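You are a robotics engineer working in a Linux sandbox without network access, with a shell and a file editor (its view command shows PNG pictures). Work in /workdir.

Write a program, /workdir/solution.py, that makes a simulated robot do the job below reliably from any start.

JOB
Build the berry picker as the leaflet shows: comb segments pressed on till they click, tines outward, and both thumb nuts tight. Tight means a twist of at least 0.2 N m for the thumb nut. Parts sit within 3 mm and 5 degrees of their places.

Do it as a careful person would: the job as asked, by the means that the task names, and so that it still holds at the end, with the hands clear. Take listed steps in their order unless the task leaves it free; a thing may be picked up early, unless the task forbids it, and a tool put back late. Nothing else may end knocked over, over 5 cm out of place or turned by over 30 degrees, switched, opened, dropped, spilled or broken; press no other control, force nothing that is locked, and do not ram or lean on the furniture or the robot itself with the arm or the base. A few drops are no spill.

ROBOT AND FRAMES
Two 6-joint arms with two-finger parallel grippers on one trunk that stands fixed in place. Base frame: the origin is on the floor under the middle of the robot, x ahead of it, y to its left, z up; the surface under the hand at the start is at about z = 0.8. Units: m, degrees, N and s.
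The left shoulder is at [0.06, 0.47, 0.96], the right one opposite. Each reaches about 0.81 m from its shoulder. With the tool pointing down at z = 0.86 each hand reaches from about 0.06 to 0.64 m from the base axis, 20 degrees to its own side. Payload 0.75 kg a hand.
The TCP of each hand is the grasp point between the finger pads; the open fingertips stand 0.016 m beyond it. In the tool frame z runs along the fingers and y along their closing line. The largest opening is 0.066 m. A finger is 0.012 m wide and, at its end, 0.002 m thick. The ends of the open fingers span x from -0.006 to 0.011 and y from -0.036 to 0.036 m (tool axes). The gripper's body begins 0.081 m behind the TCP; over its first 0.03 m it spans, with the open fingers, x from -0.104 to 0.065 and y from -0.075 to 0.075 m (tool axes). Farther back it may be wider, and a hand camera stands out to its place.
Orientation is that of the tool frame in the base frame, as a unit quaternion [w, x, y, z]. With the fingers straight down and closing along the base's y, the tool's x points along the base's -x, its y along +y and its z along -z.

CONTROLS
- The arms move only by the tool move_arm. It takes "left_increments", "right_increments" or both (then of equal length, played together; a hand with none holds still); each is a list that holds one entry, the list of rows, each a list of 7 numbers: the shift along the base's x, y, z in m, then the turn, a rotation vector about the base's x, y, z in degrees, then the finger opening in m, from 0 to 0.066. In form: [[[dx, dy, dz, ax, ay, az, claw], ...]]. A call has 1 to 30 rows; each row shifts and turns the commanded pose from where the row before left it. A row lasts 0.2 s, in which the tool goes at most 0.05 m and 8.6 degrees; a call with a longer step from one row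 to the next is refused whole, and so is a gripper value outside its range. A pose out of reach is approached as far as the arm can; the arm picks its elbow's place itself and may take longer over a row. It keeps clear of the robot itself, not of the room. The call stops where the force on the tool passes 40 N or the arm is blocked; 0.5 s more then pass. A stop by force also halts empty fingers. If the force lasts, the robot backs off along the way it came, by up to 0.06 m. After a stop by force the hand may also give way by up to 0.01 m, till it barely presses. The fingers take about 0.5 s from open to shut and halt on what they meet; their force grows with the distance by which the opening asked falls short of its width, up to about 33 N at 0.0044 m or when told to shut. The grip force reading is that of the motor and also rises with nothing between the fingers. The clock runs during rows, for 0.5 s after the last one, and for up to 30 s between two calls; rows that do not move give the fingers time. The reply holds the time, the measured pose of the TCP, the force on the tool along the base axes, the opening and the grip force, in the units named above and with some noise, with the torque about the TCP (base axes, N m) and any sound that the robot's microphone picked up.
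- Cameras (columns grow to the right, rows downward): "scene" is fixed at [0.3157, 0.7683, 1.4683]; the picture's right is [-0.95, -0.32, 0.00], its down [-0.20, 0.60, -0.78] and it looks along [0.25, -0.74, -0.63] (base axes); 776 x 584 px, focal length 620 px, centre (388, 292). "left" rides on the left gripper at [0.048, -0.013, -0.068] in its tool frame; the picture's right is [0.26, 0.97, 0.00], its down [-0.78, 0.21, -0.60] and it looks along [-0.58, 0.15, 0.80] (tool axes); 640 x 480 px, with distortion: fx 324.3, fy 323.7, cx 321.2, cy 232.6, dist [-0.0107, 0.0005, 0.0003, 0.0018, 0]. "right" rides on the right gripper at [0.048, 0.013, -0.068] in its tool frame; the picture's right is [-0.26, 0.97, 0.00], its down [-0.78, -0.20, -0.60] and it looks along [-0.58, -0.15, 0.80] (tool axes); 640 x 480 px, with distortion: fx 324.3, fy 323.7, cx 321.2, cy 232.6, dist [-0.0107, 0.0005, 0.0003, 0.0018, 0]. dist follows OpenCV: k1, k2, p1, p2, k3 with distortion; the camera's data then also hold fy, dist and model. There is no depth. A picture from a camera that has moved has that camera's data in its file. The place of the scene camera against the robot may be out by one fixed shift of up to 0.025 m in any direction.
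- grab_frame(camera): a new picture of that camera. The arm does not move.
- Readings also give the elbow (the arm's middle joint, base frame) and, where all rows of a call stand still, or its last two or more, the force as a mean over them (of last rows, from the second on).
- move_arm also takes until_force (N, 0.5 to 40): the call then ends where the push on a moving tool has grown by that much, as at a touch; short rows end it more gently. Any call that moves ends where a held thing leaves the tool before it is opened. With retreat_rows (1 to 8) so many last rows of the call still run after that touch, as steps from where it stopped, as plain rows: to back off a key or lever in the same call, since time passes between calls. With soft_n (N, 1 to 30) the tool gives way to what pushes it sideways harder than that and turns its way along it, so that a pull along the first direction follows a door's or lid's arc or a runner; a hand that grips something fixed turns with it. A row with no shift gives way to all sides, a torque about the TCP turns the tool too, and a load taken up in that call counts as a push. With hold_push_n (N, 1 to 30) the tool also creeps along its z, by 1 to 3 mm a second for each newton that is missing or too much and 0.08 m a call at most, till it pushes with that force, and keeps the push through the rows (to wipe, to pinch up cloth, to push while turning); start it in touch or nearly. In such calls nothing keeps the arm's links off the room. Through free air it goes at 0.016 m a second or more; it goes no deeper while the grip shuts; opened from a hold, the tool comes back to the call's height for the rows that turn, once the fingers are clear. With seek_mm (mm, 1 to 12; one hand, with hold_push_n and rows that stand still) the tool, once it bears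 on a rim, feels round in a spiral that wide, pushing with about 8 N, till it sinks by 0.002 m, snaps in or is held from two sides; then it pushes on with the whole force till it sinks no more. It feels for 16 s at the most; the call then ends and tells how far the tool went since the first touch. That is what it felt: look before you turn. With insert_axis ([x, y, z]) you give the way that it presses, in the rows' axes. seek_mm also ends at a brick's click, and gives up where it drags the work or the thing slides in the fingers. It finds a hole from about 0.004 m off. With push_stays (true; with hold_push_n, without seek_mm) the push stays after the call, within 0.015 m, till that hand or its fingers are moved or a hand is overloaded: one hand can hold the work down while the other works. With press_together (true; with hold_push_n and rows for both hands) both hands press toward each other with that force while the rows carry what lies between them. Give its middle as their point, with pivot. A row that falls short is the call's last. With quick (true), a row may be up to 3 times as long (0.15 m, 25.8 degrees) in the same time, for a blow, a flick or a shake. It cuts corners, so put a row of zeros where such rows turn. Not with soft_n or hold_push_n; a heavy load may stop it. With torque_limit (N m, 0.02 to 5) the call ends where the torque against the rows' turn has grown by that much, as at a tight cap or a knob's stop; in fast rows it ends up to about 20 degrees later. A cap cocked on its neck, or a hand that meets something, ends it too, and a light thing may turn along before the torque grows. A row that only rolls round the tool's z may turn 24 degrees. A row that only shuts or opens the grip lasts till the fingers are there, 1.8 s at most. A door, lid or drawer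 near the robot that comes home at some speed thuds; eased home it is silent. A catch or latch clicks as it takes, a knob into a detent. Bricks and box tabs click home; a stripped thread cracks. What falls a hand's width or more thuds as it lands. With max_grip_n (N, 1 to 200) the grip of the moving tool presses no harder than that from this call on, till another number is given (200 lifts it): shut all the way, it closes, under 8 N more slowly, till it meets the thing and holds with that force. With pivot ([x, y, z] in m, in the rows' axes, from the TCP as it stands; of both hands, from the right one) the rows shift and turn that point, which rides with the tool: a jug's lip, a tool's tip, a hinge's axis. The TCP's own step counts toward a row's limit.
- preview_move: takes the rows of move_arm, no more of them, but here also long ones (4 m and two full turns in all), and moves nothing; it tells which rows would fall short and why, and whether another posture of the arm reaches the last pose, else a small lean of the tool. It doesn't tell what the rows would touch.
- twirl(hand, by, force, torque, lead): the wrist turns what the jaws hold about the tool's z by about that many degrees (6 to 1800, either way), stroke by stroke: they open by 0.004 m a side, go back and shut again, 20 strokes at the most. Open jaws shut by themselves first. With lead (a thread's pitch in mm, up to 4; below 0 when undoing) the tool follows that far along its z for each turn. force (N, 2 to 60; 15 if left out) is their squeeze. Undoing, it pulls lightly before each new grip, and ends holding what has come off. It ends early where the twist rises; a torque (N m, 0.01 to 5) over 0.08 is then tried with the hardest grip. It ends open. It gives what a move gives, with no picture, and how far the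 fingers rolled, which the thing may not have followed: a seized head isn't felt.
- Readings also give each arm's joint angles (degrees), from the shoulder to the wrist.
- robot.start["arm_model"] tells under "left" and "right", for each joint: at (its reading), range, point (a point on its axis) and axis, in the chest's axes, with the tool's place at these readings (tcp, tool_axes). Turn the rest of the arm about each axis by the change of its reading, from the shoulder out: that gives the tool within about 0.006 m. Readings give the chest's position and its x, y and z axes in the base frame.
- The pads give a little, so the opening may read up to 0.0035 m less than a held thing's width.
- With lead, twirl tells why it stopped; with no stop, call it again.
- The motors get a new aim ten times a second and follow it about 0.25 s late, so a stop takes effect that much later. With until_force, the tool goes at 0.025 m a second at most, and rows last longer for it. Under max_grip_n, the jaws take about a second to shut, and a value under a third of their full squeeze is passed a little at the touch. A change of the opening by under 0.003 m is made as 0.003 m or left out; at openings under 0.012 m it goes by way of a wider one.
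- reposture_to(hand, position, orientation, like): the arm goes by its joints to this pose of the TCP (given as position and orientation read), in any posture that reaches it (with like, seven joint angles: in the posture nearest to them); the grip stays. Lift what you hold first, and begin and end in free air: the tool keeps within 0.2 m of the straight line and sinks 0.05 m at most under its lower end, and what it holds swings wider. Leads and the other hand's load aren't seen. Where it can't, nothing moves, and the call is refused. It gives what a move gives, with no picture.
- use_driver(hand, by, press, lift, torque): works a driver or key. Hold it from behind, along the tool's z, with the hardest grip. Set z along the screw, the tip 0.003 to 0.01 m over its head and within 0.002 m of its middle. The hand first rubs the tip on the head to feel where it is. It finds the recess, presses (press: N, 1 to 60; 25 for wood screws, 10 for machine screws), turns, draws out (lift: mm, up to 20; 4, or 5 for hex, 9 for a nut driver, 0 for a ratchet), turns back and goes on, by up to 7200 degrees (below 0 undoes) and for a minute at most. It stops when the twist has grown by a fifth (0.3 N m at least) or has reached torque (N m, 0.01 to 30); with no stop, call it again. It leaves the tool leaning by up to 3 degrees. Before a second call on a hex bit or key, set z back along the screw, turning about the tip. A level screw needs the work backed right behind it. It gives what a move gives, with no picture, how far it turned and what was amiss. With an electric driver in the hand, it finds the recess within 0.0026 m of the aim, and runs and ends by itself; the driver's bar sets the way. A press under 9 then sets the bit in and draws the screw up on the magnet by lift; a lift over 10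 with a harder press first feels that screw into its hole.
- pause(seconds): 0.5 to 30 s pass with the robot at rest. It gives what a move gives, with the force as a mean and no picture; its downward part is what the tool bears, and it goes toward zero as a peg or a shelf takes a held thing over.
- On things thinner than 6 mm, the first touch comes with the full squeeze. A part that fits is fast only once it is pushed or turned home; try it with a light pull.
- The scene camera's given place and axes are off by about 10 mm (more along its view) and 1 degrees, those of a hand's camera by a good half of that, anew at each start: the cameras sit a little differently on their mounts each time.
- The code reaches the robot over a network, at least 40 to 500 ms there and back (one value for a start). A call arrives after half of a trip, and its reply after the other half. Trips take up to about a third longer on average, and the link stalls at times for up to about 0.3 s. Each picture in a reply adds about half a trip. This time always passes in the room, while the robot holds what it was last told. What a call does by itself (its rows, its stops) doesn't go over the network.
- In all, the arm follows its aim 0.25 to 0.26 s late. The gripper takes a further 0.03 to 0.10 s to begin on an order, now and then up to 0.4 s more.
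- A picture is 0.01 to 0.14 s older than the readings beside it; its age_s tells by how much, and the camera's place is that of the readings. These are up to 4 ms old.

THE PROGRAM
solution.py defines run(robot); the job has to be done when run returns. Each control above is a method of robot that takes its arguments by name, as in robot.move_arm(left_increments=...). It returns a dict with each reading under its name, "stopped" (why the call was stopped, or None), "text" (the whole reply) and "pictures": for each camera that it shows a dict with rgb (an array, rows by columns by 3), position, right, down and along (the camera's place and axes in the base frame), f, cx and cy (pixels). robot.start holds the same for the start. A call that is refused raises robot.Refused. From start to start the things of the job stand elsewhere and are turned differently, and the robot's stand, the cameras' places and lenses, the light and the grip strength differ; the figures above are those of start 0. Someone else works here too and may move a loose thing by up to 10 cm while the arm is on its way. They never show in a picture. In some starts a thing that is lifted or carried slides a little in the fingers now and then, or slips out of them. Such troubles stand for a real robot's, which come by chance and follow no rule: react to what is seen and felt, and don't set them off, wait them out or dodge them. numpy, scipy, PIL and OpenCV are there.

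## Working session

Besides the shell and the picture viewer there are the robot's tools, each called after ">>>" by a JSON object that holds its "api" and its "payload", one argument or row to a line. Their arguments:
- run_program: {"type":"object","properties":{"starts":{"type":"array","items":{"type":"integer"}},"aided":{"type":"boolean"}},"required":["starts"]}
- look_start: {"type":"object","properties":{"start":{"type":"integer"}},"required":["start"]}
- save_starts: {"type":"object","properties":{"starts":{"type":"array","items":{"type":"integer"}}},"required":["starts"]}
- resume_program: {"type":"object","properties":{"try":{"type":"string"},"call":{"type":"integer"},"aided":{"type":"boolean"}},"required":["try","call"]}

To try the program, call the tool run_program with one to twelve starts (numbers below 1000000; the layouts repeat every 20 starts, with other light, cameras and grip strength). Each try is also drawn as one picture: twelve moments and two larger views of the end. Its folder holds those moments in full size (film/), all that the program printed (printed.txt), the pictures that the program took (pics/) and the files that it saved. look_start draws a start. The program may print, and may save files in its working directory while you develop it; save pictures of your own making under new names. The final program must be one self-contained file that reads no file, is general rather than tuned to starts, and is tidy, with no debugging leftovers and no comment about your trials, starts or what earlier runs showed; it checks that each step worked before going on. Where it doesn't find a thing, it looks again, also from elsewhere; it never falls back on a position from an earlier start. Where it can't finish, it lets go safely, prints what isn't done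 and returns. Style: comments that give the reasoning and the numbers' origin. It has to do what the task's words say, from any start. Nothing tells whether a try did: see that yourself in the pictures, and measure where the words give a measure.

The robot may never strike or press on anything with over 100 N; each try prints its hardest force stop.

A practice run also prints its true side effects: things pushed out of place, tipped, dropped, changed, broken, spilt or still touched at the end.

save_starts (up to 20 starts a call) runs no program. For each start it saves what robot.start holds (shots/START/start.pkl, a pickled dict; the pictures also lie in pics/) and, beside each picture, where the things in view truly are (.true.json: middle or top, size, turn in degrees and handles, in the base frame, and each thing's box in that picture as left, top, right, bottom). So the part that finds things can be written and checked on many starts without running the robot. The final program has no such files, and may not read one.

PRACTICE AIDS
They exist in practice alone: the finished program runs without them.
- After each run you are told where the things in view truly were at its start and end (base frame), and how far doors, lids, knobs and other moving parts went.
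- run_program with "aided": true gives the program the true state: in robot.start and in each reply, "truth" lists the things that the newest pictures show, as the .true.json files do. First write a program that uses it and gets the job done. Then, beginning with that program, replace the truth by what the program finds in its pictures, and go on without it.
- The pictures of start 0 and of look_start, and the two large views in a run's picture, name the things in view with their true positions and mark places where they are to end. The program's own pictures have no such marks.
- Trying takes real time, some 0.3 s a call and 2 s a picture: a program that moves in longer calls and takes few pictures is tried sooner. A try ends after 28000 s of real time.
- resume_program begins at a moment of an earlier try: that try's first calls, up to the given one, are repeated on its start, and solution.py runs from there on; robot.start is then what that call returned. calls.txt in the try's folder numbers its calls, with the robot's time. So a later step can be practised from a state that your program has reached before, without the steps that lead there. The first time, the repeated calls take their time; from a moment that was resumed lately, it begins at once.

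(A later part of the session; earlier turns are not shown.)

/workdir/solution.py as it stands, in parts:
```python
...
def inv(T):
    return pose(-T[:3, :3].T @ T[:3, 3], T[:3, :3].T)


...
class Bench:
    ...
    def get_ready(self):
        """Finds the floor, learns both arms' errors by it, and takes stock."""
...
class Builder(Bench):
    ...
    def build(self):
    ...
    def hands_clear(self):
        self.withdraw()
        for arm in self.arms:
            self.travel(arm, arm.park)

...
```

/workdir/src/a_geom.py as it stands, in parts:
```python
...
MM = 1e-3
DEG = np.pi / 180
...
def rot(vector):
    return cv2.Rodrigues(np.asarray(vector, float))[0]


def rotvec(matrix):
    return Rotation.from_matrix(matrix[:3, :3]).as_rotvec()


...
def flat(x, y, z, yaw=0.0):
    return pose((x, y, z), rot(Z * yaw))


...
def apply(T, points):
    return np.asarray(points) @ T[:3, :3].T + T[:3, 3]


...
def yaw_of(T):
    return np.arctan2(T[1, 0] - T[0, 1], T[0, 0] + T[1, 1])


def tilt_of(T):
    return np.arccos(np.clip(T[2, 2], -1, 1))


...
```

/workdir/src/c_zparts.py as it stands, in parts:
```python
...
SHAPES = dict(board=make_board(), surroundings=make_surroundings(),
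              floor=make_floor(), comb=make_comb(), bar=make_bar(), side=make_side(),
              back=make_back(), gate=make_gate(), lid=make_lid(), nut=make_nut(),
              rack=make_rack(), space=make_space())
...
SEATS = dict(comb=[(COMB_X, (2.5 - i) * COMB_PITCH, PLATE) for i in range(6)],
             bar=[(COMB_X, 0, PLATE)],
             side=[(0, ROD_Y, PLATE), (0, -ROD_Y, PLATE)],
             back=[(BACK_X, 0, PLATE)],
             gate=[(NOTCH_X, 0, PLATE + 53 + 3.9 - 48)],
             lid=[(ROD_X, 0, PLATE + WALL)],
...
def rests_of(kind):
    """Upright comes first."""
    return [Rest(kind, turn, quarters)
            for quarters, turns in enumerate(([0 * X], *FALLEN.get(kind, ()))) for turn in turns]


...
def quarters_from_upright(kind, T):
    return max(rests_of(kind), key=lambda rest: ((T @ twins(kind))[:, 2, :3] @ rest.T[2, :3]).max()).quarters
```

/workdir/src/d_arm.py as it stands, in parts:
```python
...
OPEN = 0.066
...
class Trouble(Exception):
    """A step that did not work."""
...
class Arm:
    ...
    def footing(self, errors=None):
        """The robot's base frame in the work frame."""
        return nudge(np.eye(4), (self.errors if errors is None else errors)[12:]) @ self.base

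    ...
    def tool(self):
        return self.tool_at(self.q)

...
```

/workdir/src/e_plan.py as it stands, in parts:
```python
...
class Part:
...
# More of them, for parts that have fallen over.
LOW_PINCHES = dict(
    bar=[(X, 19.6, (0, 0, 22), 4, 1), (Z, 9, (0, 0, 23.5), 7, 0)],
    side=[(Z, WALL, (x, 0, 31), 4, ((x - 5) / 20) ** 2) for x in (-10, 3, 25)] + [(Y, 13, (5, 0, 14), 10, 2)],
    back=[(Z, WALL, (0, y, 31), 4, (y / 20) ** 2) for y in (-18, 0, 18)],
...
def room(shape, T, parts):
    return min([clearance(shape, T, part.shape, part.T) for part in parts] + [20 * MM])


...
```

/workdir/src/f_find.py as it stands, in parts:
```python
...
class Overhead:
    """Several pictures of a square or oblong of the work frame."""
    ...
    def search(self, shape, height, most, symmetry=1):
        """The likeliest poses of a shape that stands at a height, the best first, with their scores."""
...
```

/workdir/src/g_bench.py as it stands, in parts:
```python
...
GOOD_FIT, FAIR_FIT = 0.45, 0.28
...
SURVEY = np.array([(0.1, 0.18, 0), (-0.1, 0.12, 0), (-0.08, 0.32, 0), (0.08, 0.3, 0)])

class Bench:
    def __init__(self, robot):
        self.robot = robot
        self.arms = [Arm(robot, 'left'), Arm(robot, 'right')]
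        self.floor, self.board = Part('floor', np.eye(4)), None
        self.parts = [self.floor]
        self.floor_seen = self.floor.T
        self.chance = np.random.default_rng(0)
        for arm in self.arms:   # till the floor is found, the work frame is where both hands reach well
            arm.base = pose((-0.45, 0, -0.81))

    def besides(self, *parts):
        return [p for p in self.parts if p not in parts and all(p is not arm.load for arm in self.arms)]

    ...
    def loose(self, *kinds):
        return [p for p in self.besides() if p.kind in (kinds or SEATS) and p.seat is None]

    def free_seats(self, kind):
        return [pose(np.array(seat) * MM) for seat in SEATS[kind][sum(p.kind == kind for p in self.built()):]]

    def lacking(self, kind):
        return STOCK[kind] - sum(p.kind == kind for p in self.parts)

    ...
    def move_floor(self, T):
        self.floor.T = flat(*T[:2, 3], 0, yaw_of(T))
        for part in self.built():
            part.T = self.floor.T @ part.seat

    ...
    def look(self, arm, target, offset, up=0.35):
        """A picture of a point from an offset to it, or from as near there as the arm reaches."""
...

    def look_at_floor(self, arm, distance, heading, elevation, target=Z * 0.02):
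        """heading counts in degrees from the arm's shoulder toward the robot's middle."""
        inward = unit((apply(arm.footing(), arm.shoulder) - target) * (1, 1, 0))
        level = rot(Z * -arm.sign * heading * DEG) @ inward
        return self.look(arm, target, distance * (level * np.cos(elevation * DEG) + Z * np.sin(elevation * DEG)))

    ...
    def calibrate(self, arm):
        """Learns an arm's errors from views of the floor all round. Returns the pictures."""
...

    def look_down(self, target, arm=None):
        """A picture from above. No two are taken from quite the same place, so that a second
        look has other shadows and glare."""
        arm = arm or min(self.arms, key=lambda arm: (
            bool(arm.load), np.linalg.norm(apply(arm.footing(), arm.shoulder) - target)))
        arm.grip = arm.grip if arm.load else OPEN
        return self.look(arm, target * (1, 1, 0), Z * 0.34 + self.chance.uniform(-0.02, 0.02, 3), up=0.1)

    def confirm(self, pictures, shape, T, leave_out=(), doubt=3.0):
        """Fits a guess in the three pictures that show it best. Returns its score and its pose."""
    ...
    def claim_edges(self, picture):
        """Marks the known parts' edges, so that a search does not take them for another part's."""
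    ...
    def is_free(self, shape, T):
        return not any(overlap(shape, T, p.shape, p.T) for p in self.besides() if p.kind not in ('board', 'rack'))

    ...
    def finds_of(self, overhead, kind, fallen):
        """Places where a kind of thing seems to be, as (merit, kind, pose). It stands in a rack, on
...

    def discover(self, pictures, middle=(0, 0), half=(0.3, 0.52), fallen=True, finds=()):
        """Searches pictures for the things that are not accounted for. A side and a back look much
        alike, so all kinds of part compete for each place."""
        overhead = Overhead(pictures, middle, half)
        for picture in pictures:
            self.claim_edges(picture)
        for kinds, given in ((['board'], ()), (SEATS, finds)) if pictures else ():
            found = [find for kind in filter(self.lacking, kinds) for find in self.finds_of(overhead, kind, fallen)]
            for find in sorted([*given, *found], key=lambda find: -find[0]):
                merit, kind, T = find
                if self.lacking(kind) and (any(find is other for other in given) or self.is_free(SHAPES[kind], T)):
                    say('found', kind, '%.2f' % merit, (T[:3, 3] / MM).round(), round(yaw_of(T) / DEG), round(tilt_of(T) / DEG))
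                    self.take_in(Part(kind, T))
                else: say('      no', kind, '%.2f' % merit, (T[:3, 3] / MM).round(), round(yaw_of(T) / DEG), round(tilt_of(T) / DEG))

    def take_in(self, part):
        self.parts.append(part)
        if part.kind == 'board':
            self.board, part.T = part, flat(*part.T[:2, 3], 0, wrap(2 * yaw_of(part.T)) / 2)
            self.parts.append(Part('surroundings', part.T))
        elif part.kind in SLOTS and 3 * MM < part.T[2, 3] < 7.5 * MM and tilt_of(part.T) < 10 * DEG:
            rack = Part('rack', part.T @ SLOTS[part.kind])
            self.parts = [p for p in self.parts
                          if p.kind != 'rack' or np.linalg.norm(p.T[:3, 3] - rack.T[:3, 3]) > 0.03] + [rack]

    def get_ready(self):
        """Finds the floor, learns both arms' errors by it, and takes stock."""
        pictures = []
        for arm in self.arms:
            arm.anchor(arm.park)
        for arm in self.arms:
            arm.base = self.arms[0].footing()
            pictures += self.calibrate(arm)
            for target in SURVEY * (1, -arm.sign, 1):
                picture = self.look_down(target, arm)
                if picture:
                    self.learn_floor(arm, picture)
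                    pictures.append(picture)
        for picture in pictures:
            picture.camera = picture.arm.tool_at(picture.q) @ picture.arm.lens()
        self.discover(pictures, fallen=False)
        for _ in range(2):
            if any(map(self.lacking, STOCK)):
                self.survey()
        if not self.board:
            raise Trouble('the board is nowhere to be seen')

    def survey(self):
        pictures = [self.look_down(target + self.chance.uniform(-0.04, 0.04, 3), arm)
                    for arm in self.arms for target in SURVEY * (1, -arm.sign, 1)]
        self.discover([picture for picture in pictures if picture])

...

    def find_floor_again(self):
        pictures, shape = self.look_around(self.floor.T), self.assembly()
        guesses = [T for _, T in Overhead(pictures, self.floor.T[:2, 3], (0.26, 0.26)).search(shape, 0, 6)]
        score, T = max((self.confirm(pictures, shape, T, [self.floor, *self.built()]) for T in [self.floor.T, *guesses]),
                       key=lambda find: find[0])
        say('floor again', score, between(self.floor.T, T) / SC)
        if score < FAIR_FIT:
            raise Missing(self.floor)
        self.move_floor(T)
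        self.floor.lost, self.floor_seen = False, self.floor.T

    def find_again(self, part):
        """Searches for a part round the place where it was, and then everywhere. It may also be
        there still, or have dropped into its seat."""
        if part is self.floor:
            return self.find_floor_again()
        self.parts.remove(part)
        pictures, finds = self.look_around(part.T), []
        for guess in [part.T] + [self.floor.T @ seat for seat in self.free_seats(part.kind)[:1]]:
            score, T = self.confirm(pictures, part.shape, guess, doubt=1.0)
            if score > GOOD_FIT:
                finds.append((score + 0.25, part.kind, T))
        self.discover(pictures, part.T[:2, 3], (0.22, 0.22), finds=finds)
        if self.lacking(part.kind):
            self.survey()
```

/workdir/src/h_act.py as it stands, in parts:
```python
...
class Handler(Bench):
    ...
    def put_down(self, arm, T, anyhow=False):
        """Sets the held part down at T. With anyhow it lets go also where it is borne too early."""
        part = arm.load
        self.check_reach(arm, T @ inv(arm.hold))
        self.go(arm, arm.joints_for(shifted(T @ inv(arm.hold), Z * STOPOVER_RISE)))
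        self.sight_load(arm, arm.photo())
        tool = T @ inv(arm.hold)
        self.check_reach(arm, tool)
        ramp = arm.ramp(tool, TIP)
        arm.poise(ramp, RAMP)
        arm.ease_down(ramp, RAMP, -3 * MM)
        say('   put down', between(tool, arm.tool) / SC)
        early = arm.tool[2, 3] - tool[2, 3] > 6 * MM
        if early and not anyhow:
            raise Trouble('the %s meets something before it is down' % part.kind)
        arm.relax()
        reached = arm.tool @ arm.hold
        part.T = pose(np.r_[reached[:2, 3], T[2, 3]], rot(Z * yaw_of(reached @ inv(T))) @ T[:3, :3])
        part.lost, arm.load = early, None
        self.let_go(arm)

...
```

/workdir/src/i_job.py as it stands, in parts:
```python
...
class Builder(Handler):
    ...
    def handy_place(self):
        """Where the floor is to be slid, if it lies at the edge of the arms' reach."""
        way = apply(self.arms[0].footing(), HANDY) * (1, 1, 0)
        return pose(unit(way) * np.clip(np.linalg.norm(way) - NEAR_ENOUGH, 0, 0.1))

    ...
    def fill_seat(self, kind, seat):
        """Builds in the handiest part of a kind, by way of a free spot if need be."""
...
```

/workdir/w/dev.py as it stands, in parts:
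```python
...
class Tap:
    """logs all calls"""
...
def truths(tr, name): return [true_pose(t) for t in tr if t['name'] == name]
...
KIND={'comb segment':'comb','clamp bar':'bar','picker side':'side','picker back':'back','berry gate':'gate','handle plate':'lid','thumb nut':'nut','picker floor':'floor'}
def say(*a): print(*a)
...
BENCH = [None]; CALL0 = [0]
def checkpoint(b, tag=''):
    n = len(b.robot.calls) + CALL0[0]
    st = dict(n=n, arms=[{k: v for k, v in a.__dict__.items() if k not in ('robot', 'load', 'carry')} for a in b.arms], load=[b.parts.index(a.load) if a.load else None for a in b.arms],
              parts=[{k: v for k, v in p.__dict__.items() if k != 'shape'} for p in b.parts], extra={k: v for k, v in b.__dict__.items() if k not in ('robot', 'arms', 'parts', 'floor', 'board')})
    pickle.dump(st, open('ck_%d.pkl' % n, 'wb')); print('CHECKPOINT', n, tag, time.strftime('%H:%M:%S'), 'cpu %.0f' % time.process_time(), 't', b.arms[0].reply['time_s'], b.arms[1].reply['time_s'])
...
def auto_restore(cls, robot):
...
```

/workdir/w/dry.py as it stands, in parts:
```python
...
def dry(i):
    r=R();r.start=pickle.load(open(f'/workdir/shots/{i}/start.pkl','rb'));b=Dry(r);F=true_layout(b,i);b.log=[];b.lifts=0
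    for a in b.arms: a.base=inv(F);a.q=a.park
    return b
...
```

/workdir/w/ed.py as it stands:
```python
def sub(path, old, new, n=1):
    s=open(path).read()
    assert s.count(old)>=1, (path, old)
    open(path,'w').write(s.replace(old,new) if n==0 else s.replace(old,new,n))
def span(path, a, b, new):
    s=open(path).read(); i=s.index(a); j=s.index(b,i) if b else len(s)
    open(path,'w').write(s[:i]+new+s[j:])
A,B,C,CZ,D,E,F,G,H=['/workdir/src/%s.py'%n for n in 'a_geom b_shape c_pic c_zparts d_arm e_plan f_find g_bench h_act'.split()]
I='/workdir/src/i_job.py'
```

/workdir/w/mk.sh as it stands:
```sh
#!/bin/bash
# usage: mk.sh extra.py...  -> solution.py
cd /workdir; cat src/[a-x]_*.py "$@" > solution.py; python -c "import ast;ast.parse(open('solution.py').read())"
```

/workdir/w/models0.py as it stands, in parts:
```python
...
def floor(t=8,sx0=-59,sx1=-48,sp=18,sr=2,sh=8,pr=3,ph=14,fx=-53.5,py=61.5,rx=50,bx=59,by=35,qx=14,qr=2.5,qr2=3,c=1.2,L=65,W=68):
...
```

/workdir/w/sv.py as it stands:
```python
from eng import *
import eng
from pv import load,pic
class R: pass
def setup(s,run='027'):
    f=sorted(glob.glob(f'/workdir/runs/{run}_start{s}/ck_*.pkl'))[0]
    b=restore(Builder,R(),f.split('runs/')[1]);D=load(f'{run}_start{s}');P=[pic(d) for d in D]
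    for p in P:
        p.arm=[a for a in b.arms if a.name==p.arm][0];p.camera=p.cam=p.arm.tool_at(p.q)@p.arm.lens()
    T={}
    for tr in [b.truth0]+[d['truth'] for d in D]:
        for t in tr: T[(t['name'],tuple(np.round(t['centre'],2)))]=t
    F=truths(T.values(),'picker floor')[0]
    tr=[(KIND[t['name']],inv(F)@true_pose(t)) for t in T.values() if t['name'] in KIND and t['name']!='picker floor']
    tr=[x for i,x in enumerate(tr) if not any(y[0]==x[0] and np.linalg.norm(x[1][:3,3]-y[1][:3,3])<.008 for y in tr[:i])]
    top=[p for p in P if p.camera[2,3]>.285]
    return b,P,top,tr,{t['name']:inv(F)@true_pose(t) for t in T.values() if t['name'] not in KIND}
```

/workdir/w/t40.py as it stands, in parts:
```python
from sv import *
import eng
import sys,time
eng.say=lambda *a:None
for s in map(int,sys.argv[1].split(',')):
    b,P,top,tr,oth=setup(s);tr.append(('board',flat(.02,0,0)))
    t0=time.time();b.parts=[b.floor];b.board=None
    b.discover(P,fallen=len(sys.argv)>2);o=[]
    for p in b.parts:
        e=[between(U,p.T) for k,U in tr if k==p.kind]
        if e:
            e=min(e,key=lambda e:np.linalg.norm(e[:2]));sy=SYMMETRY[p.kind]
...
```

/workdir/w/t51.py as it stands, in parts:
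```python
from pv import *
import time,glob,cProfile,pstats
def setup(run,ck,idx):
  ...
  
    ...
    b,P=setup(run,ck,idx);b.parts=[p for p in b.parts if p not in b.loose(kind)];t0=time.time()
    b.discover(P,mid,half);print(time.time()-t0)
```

```bash
cd /workdir/w && python - <<'EOF'
from ed import *
sub(G,"look_at_floor","look_aslant",0)
span(G,"    def look_down(","        arm.grip = arm.grip if arm.load else OPEN",'''    def arm_for(self, target):
        """The nearer of the empty hands, opened so that it sees as much as it can."""
        arm = min((arm for arm in self.arms if not arm.load),
                  key=lambda arm: np.linalg.norm(apply(arm.footing(), arm.shoulder) - target))
        arm.grip = OPEN
        return arm

    def look_down(self, target, arm=None):
        """A picture from above. No two are taken from quite the same place, so that a second
        look has other shadows and glare."""
''')
sub(G,"""        arm.grip = arm.grip if arm.load else OPEN
        return self.look(arm, target * (1, 1, 0), Z * 0.34 + self.chance.uniform(-0.02, 0.02, 3), up=0.1)
""","""        offset = Z * 0.34 + self.chance.uniform(-0.02, 0.02, 3)
        return self.look(arm or self.arm_for(target), target * (1, 1, 0), offset, up=0.1)
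""")
sub(G,"            pictures += self.calibrate(arm)\n","            pictures += self.calibrate(arm)\n            arm.grip = OPEN\n")
span(G,"    def discover(","    def take_in(",'''    def discover(self, pictures, middle, half, fallen=True, hints=()):
        """Searches pictures for the things that are not accounted for; hints are (kind, pose) of
        places to try as well. A side and a back look much alike, so all kinds compete for each place."""
        overhead = Overhead(pictures, middle, half)
        for picture in pictures:
            self.claim_edges(picture)
        for kinds in (['board'], SEATS):
            finds = [(*find, False) for kind in filter(self.lacking, kinds) for find in self.finds_of(overhead, kind, fallen)]
            for kind, guess in (hint for hint in hints if hint[0] in kinds):
                score, T = self.confirm(pictures, SHAPES[kind], guess, doubt=1.0)
                finds += [(score + 0.25, kind, T, True)] * bool(score > GOOD_FIT)
            for merit, kind, T, hinted in sorted(finds, key=lambda find: -find[0]):
                if self.lacking(kind) and (hinted or self.is_free(SHAPES[kind], T)):
                    say('found', kind, '%.2f' % merit, (T[:3, 3] / MM).round(), round(yaw_of(T) / DEG), round(tilt_of(T) / DEG))
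                    self.take_in(Part(kind, T))
                else: say('      no', kind, '%.2f' % merit, (T[:3, 3] / MM).round(), round(yaw_of(T) / DEG), round(tilt_of(T) / DEG))

''')
sub(G,"self.discover(pictures, fallen=False)","self.discover(pictures, *EVERYWHERE, fallen=False)")
sub(G,"\n\n\nclass Bench:","\nEVERYWHERE = (0, 0), (0.3, 0.52)    # middle and half size of the board, with a margin\n\n\nclass Bench:")
span(G,"    def survey(","    def find_floor_again(",'''    def search(self, pictures, middle, half, hints=()):
        """Like discover, but each find has to stand up to two looks from nearby and aslant,
        which also tell best which way up it lies."""
        known, examined = list(self.parts), []
        for rounds_left in (2, 1, 0):
            self.parts = list(known)
            self.discover(pictures, middle, half, hints=hints)
            places = [apply(p.T, p.shape.middle) for p in self.loose() if p not in known]
            places = [at for at in places if all(np.linalg.norm(at - other) > 0.04 for other in examined)]
            if not (places and rounds_left):
                return
            examined += places
            pictures = pictures + list(filter(None, [self.look_aslant(self.arm_for(at), 0.19, heading, 52, at)
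                                                     for at in places for heading in (-50, 50)]))

    def look_over(self, targets):
        pictures = list(filter(None, map(self.look_down, targets)))
        if not pictures:
            raise Trouble('no hand can look there')
        return pictures

    def look_around(self, T):
        return self.look_over([T[:3, 3] + rot(Z * angle * DEG) @ X * 0.05 for angle in (60, 180, 300)])

    def survey(self):
        """Looks all over the board, checks the loose parts' places, and searches for what lacks."""
        pictures = self.look_over([target * (1, side, 1) + self.chance.uniform(-0.04, 0.04, 3)
                                   for side in (1, -1) for target in SURVEY])
        for part in self.loose():
            score, part.T = self.confirm(pictures, part.shape, part.T, [part])
            if score < FAIR_FIT:
                self.parts.remove(part)
        self.search(pictures, *EVERYWHERE)

''')
span(G,"        self.parts.remove(part)\n        pictures, finds",None,'''        self.parts.remove(part)
        hints = [(part.kind, T) for T in [part.T] + [self.floor.T @ seat for seat in self.free_seats(part.kind)[:1]]]
        self.search(self.look_around(part.T), part.T[:2, 3], (0.22, 0.22), hints)
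        if self.lacking(part.kind):
            self.survey()
''')
sub(H,"part.lost, arm.load = early, None","part.lost, arm.load = anyhow, None")
sub(H,"""With anyhow it lets go also where it is borne too early.\"\"\"""","""With anyhow it lets go also where the part is borne too
        early, and leaves it to be examined.\"\"\"""")
sub(H,"""        early = arm.tool[2, 3] - tool[2, 3] > 6 * MM
        if early and not anyhow:""","""        if arm.tool[2, 3] - tool[2, 3] > 6 * MM and not anyhow:""")
sub('t40.py',"b.discover(P,","b.discover(P,*EVERYWHERE,")
EOF
python - <<'EOF'
from t51 import *
b,P=setup('028_start44',311,(87,88,89))
print([(p.kind,p.T[:3,3]) for p in b.parts if p.kind=='bar'],[a.load for a in b.arms],[p.camera[:3,3] for p in P])
EOF
python pv.py 028_start44 87,88,89,82,83,84 raw; sed -n 374,384p ../runs/028_start44/log.txt | cut -c1-200
```

```text
[('bar', array([-0.08, -0.18, -0.  ]))] [None, None] [array([0.09, 0.15, 0.34]), array([-0.11,  0.15,  0.35]), array([-0.11,  0.31,  0.33])]
  [pic 87 call 315]
  [pic 88 call 317]
  [pic 89 call 319]
  [pic 90 call 321]
  [pic 91 call 324]
  [pic 92 call 326]
  [pic 93 call 328]
  [pic 94 call 330]
found nut 1.17 [-145.  103.   -0.] 9 0
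found lid 1.04 [ -90. -280.   -0.] 0 0
found side 0.99 [ 80. 280.   6.] 0 0
```

View /workdir/w/a.png

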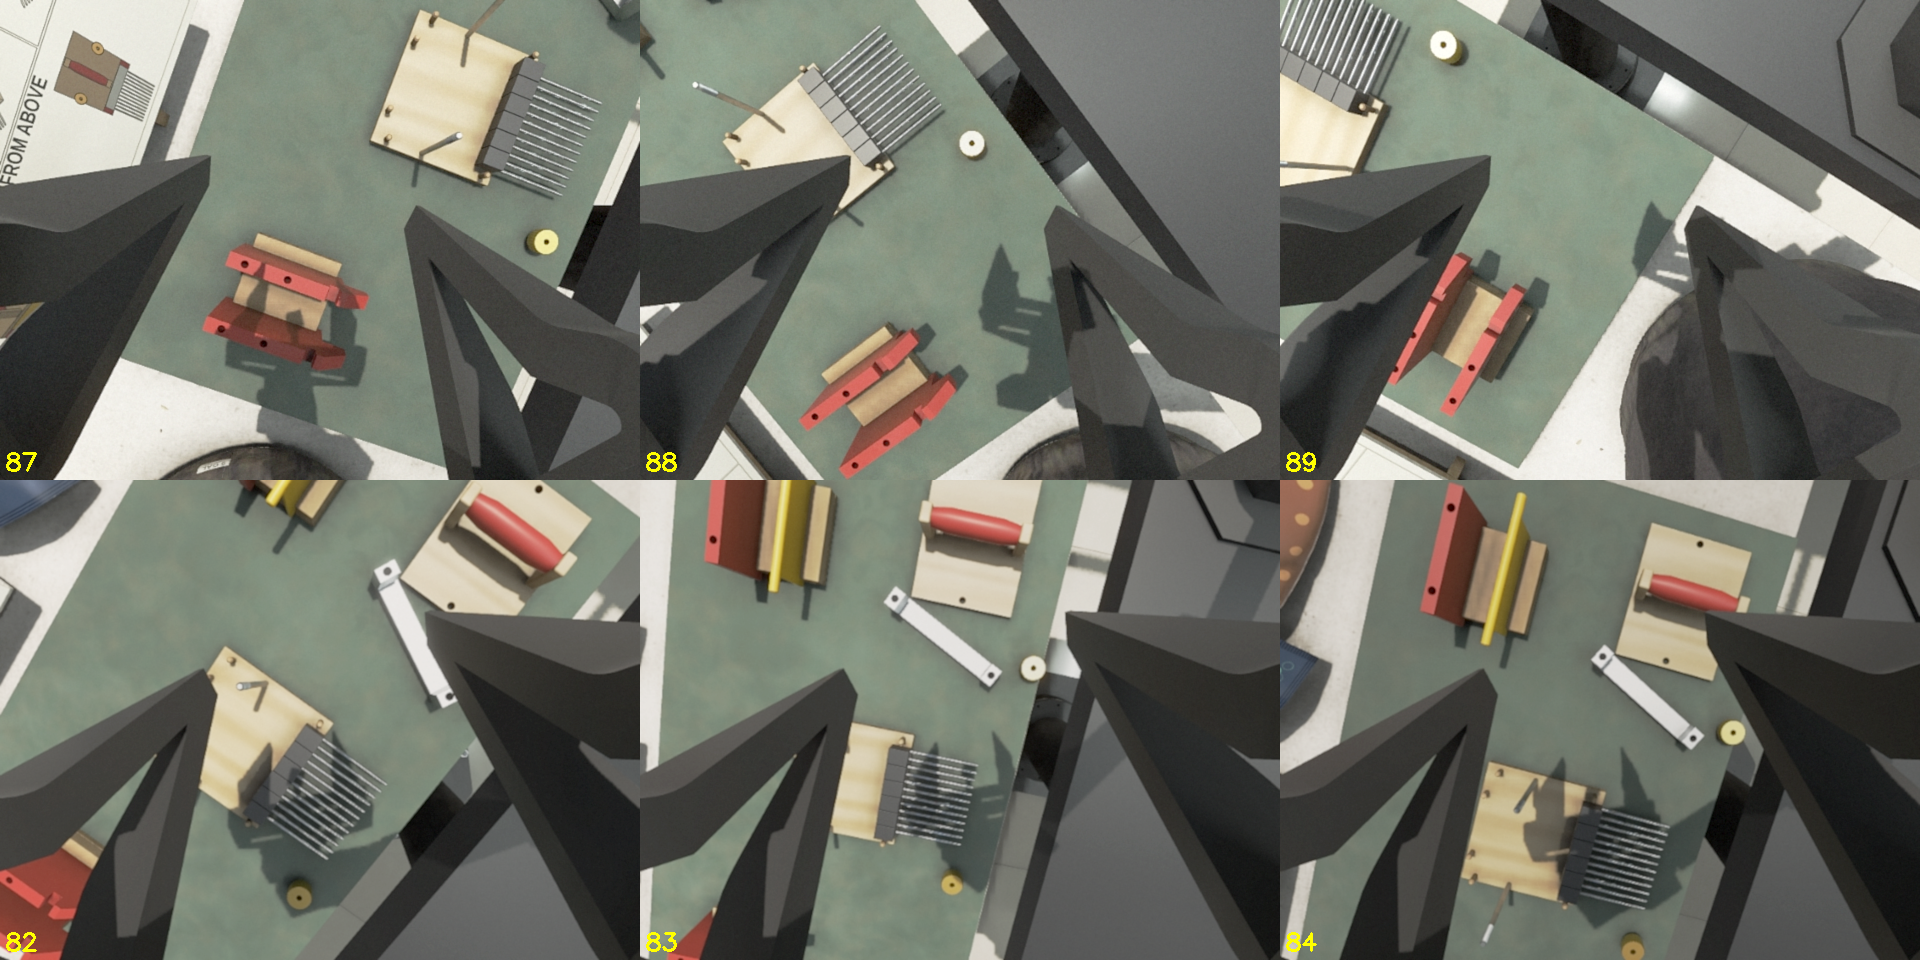

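```bash
cd /workdir/w && cat > t54.py <<'EOF'
# dry righting
from dry import *
rng=np.random.default_rng(int(sys.argv[2]))
for kind in sys.argv[1].split(','):
  for rest in rests_of(kind)[1:]:
    for lay in rng.choice(20,2):
        b=dry(lay);t0=time.time()
        for k in SEATS:
            if k==kind: break
            for seat in b.free_seats(k):
                if not b.loose(k): b.parts.append(Part(k,seat))
                p=b.loose(k)[0];p.seat=p.T=seat
        if kind not in('comb',): b.move_floor(b.handy_place())
        p=b.loose(kind)[rng.integers(len(b.loose(kind)))]
        for _ in range(500):
            T=flat(*(p.T[:2,3]+rng.normal(size=2)*.05),0,rng.uniform(0,6.3))@rest.T
            if room(p.shape,T,[q for q in b.besides(p) if q.kind!='board'])>.003 and T[0,3]>-.17 and abs(T[1,3])<.37: break
        p.T=T
        try: b.fill_seat(kind,b.free_seats(kind)[0])
        except Trouble as e: b.log.append('!!%s'%e)
        print(kind,(rotvec(rest.T)/DEG).round(),lay,T[:2,3],'left',quarters_from_upright(kind,p.T),' '.join(b.log),round(time.time()-t0),flush=True)
EOF
(OMP_NUM_THREADS=1 timeout 570 python t54.py comb,bar,nut 1 > o1.txt 2>&1 &  OMP_NUM_THREADS=1 timeout 570 python t54.py side,back 1 > o2.txt 2>&1; wait); cat o1.txt o2.txt
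```

```text
comb [90.  0.  0.] 9 [-0.17  0.11] left 0 cmL8> cmL0 1
comb [90.  0.  0.] 10 [0.03 0.2 ] left 1 ntR0> cmL0 [drag 43] 7
comb [-90.  -0.  -0.] 16 [-0.    0.15] left 1 ntL0> cmR0 7
comb [-90.  -0.  -0.] 10 [0.02 0.35] left 1 ntR0> cmL0 [drag 43] 6
comb [ 0. 90.  0.] 1 [-0.07  0.32] left 0 cmL0> cmL9> ntR0> cmR0 5
comb [ 0. 90.  0.] 14 [-0.07  0.2 ] left 0 cmL9> cmR0 [drag 87] 1
comb [180.   0.   0.] 9 [-0.11  0.27] left 0 cmL0> cmL9> cmL10> cmL0 8
comb [180.   0.   0.] 15 [-0.09  0.2 ] left 0 cmL0> cmL9> cmL9> brR1> ntR0> cmL0 [drag 72] 8
bar [90.  0.  0.] 19 [ 0.01 -0.14] left 0 brR8> brR0 2
bar [90.  0.  0.] 15 [ 0.08 -0.13] left 0 brR5> brR8> brR0 11
bar [ 0. 90.  0.] 12 [ 0.01 -0.14] left 0 brR8> brR8> brR0 7
bar [ 0. 90.  0.] 5 [-0.06 -0.32] left 0 brR8> brR8> brR0 3
bar [180.   0.   0.] 13 [ 0.03 -0.24] left 0 brR10> brR8> brR0 3
bar [180.   0.   0.] 12 [-0.04 -0.25] left 0 brR11> brR8> brR0 6
nut [90.  0.  0.] 2 [-0.12 -0.1 ] left 0 ntL8> ntL1 2
nut [90.  0.  0.] 5 [ 0.01 -0.02] left 0 ntR9> ntL1 2
nut [180.   0.   0.] 0 [-0.15 -0.19] left 0 ntR11> ntR8> ntR3 8
nut [180.   0.   0.] 4 [-0.16  0.07] left 0 ntL11> ntL8> ntL1 6
side [ 0. 90.  0.] 9 [0.11 0.13] left 0 sdL8> sdL1 1
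side [ 0. 90.  0.] 10 [0.13 0.12] left 0 sdL4> sdL8> sdL1 6
side [90.  0.  0.] 5 [0.16 0.09] left 0 sdR12> sdL9> sdL8> sdL2 6
side [90.  0.  0.] 10 [-0.01  0.13] left 0 sdL1> sdL8> sdL8> sdL1 10
side [-90.  -0.  -0.] 11 [0.03 0.33] left 0 sdL11> sdL8> ntL4> sdL1 9
side [-90.  -0.  -0.] 7 [0.08 0.32] left 2 sdL0 3
side [180.   0.   0.] 4 [0.07 0.15] left 0 sdL8> sdR8> ntL0> sdL1 5
side [180.   0.   0.] 1 [-0.    0.35] left 0 sdL1> sdL8> sdL8> ntR2> sdL2 11
back [90.  0.  0.] 1 [ 0.21 -0.29] left 0 bcR8> ntR2> bcR2 7
back [90.  0.  0.] 0 [ 0.15 -0.35] left 0 bcR8> bcR0> bcL3 4
back [ 0. 90.  0.] 19 [ 0.17 -0.32] left 2 gtR0 [drag 35] !!no back can be brought to its place 3
back [ 0. 90.  0.] 5 [ 0.02 -0.32] left 0 bcR9> bcR8> bcR3 4
```

```bash
cd /workdir/w && python - <<'EOF'
from ed import *
sub(E,"LOW_PINCHES = dict(\n","LOW_PINCHES = dict(\n    comb=[(Z, 18, (0, 0, 9), 8, 0)],\n")
EOF
OMP_NUM_THREADS=1 timeout 570 python t54.py comb 1; cd ..; cat > w/r9.py <<'EOF'


def on_trouble(b):
    b.robot.grab_frame(camera='scene')
    print('TRUE', [(KIND.get(t['name'], t['name']), *(apply(inv(b.F), t['centre']) / MM).round().tolist(), t.get('yaw'), t.get('tilt')) for t in b.robot.truth_now if t['name'] in KIND or 'block' in t['name']] if hasattr(b, 'F') else '')
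    checkpoint(b, 'trouble')
    b.troubles = getattr(b, 'troubles', 0) + 1
    if b.troubles > 7: raise SystemExit('too many troubles')


@quiet
def run(robot):
    robot = Tap(robot)
    try:
        if robot.start['time_s'] > 0: b = auto_restore(Builder, robot); b.troubles = 0
        else:
            b = BENCH[0] = Builder(robot); print(time.strftime('%H:%M:%S'))
            b.get_ready()
            if hasattr(robot, 'truth_now'):
                robot.grab_frame(camera='scene'); b.truth0 = robot.truth_now
                b.F = [F for c in robot.calls for F in truths(c['r'].get('truth') or [], 'picker floor')][0]
            checkpoint(b, 'ready')
        b.build()
        print('ALL DONE')
    except (Trouble, SystemExit) as e: print('END', e)
    b.hands_clear()
EOF
w/mk.sh w/dev.py w/r9.py; python -m pyflakes solution.py 2>/dev/null | head; python - <<'EOF'
import ast,builtins,re
src=open('/workdir/solution.py').read();g={};exec(src,g)
t=ast.parse(src)
defs={n.name for n in ast.walk(t) if isinstance(n,(ast.FunctionDef,ast.ClassDef))}|{n.attr for n in ast.walk(t) if isinstance(n,ast.Attribute) and isinstance(n.ctx,ast.Store)}|{n.id for n in ast.walk(t) if isinstance(n,ast.Name) and isinstance(n.ctx,ast.Store)}
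print({n.attr for n in ast.walk(t) if isinstance(n,ast.Attribute) and isinstance(n.value,ast.Name) and n.value.id in('self','arm','part','carry','grasp','found','picture','nut','rest') and n.attr not in defs})
args={a.arg for n in ast.walk(t) if isinstance(n,ast.arguments) for a in n.args+n.kwonlyargs+[x for x in (n.vararg,n.kwarg) if x]}
print({n.id for n in ast.walk(t) if isinstance(n,ast.Name) and n.id not in defs|args|set(g)|set(dir(builtins))})
EOF
```

```text
comb [90.  0.  0.] 9 [-0.17  0.11] left 0 cmL8> cmL0 1
comb [90.  0.  0.] 10 [0.03 0.2 ] left 1 ntR0> cmL0 [drag 43] 6
comb [-90.  -0.  -0.] 16 [-0.    0.15] left 0 cmL0> cmL8> ntL0> cmR0 6
comb [-90.  -0.  -0.] 10 [0.02 0.35] left 1 ntR0> cmL0 [drag 43] 6
comb [ 0. 90.  0.] 1 [-0.07  0.32] left 0 cmL0> cmL9> ntR0> cmR0 6
comb [ 0. 90.  0.] 14 [-0.07  0.2 ] left 0 cmL9> cmR0 [drag 87] 1
comb [180.   0.   0.] 9 [-0.11  0.27] left 0 cmL0> cmL9> cmL10> cmL0 8
comb [180.   0.   0.] 15 [-0.09  0.2 ] left 0 cmL0> cmL9> cmL9> brR1> ntR0> cmL0 [drag 72] 6
{'append', 'values'}
{'sys', 'traceback', 'trouble', 'glob', 'json', 'e'}
```

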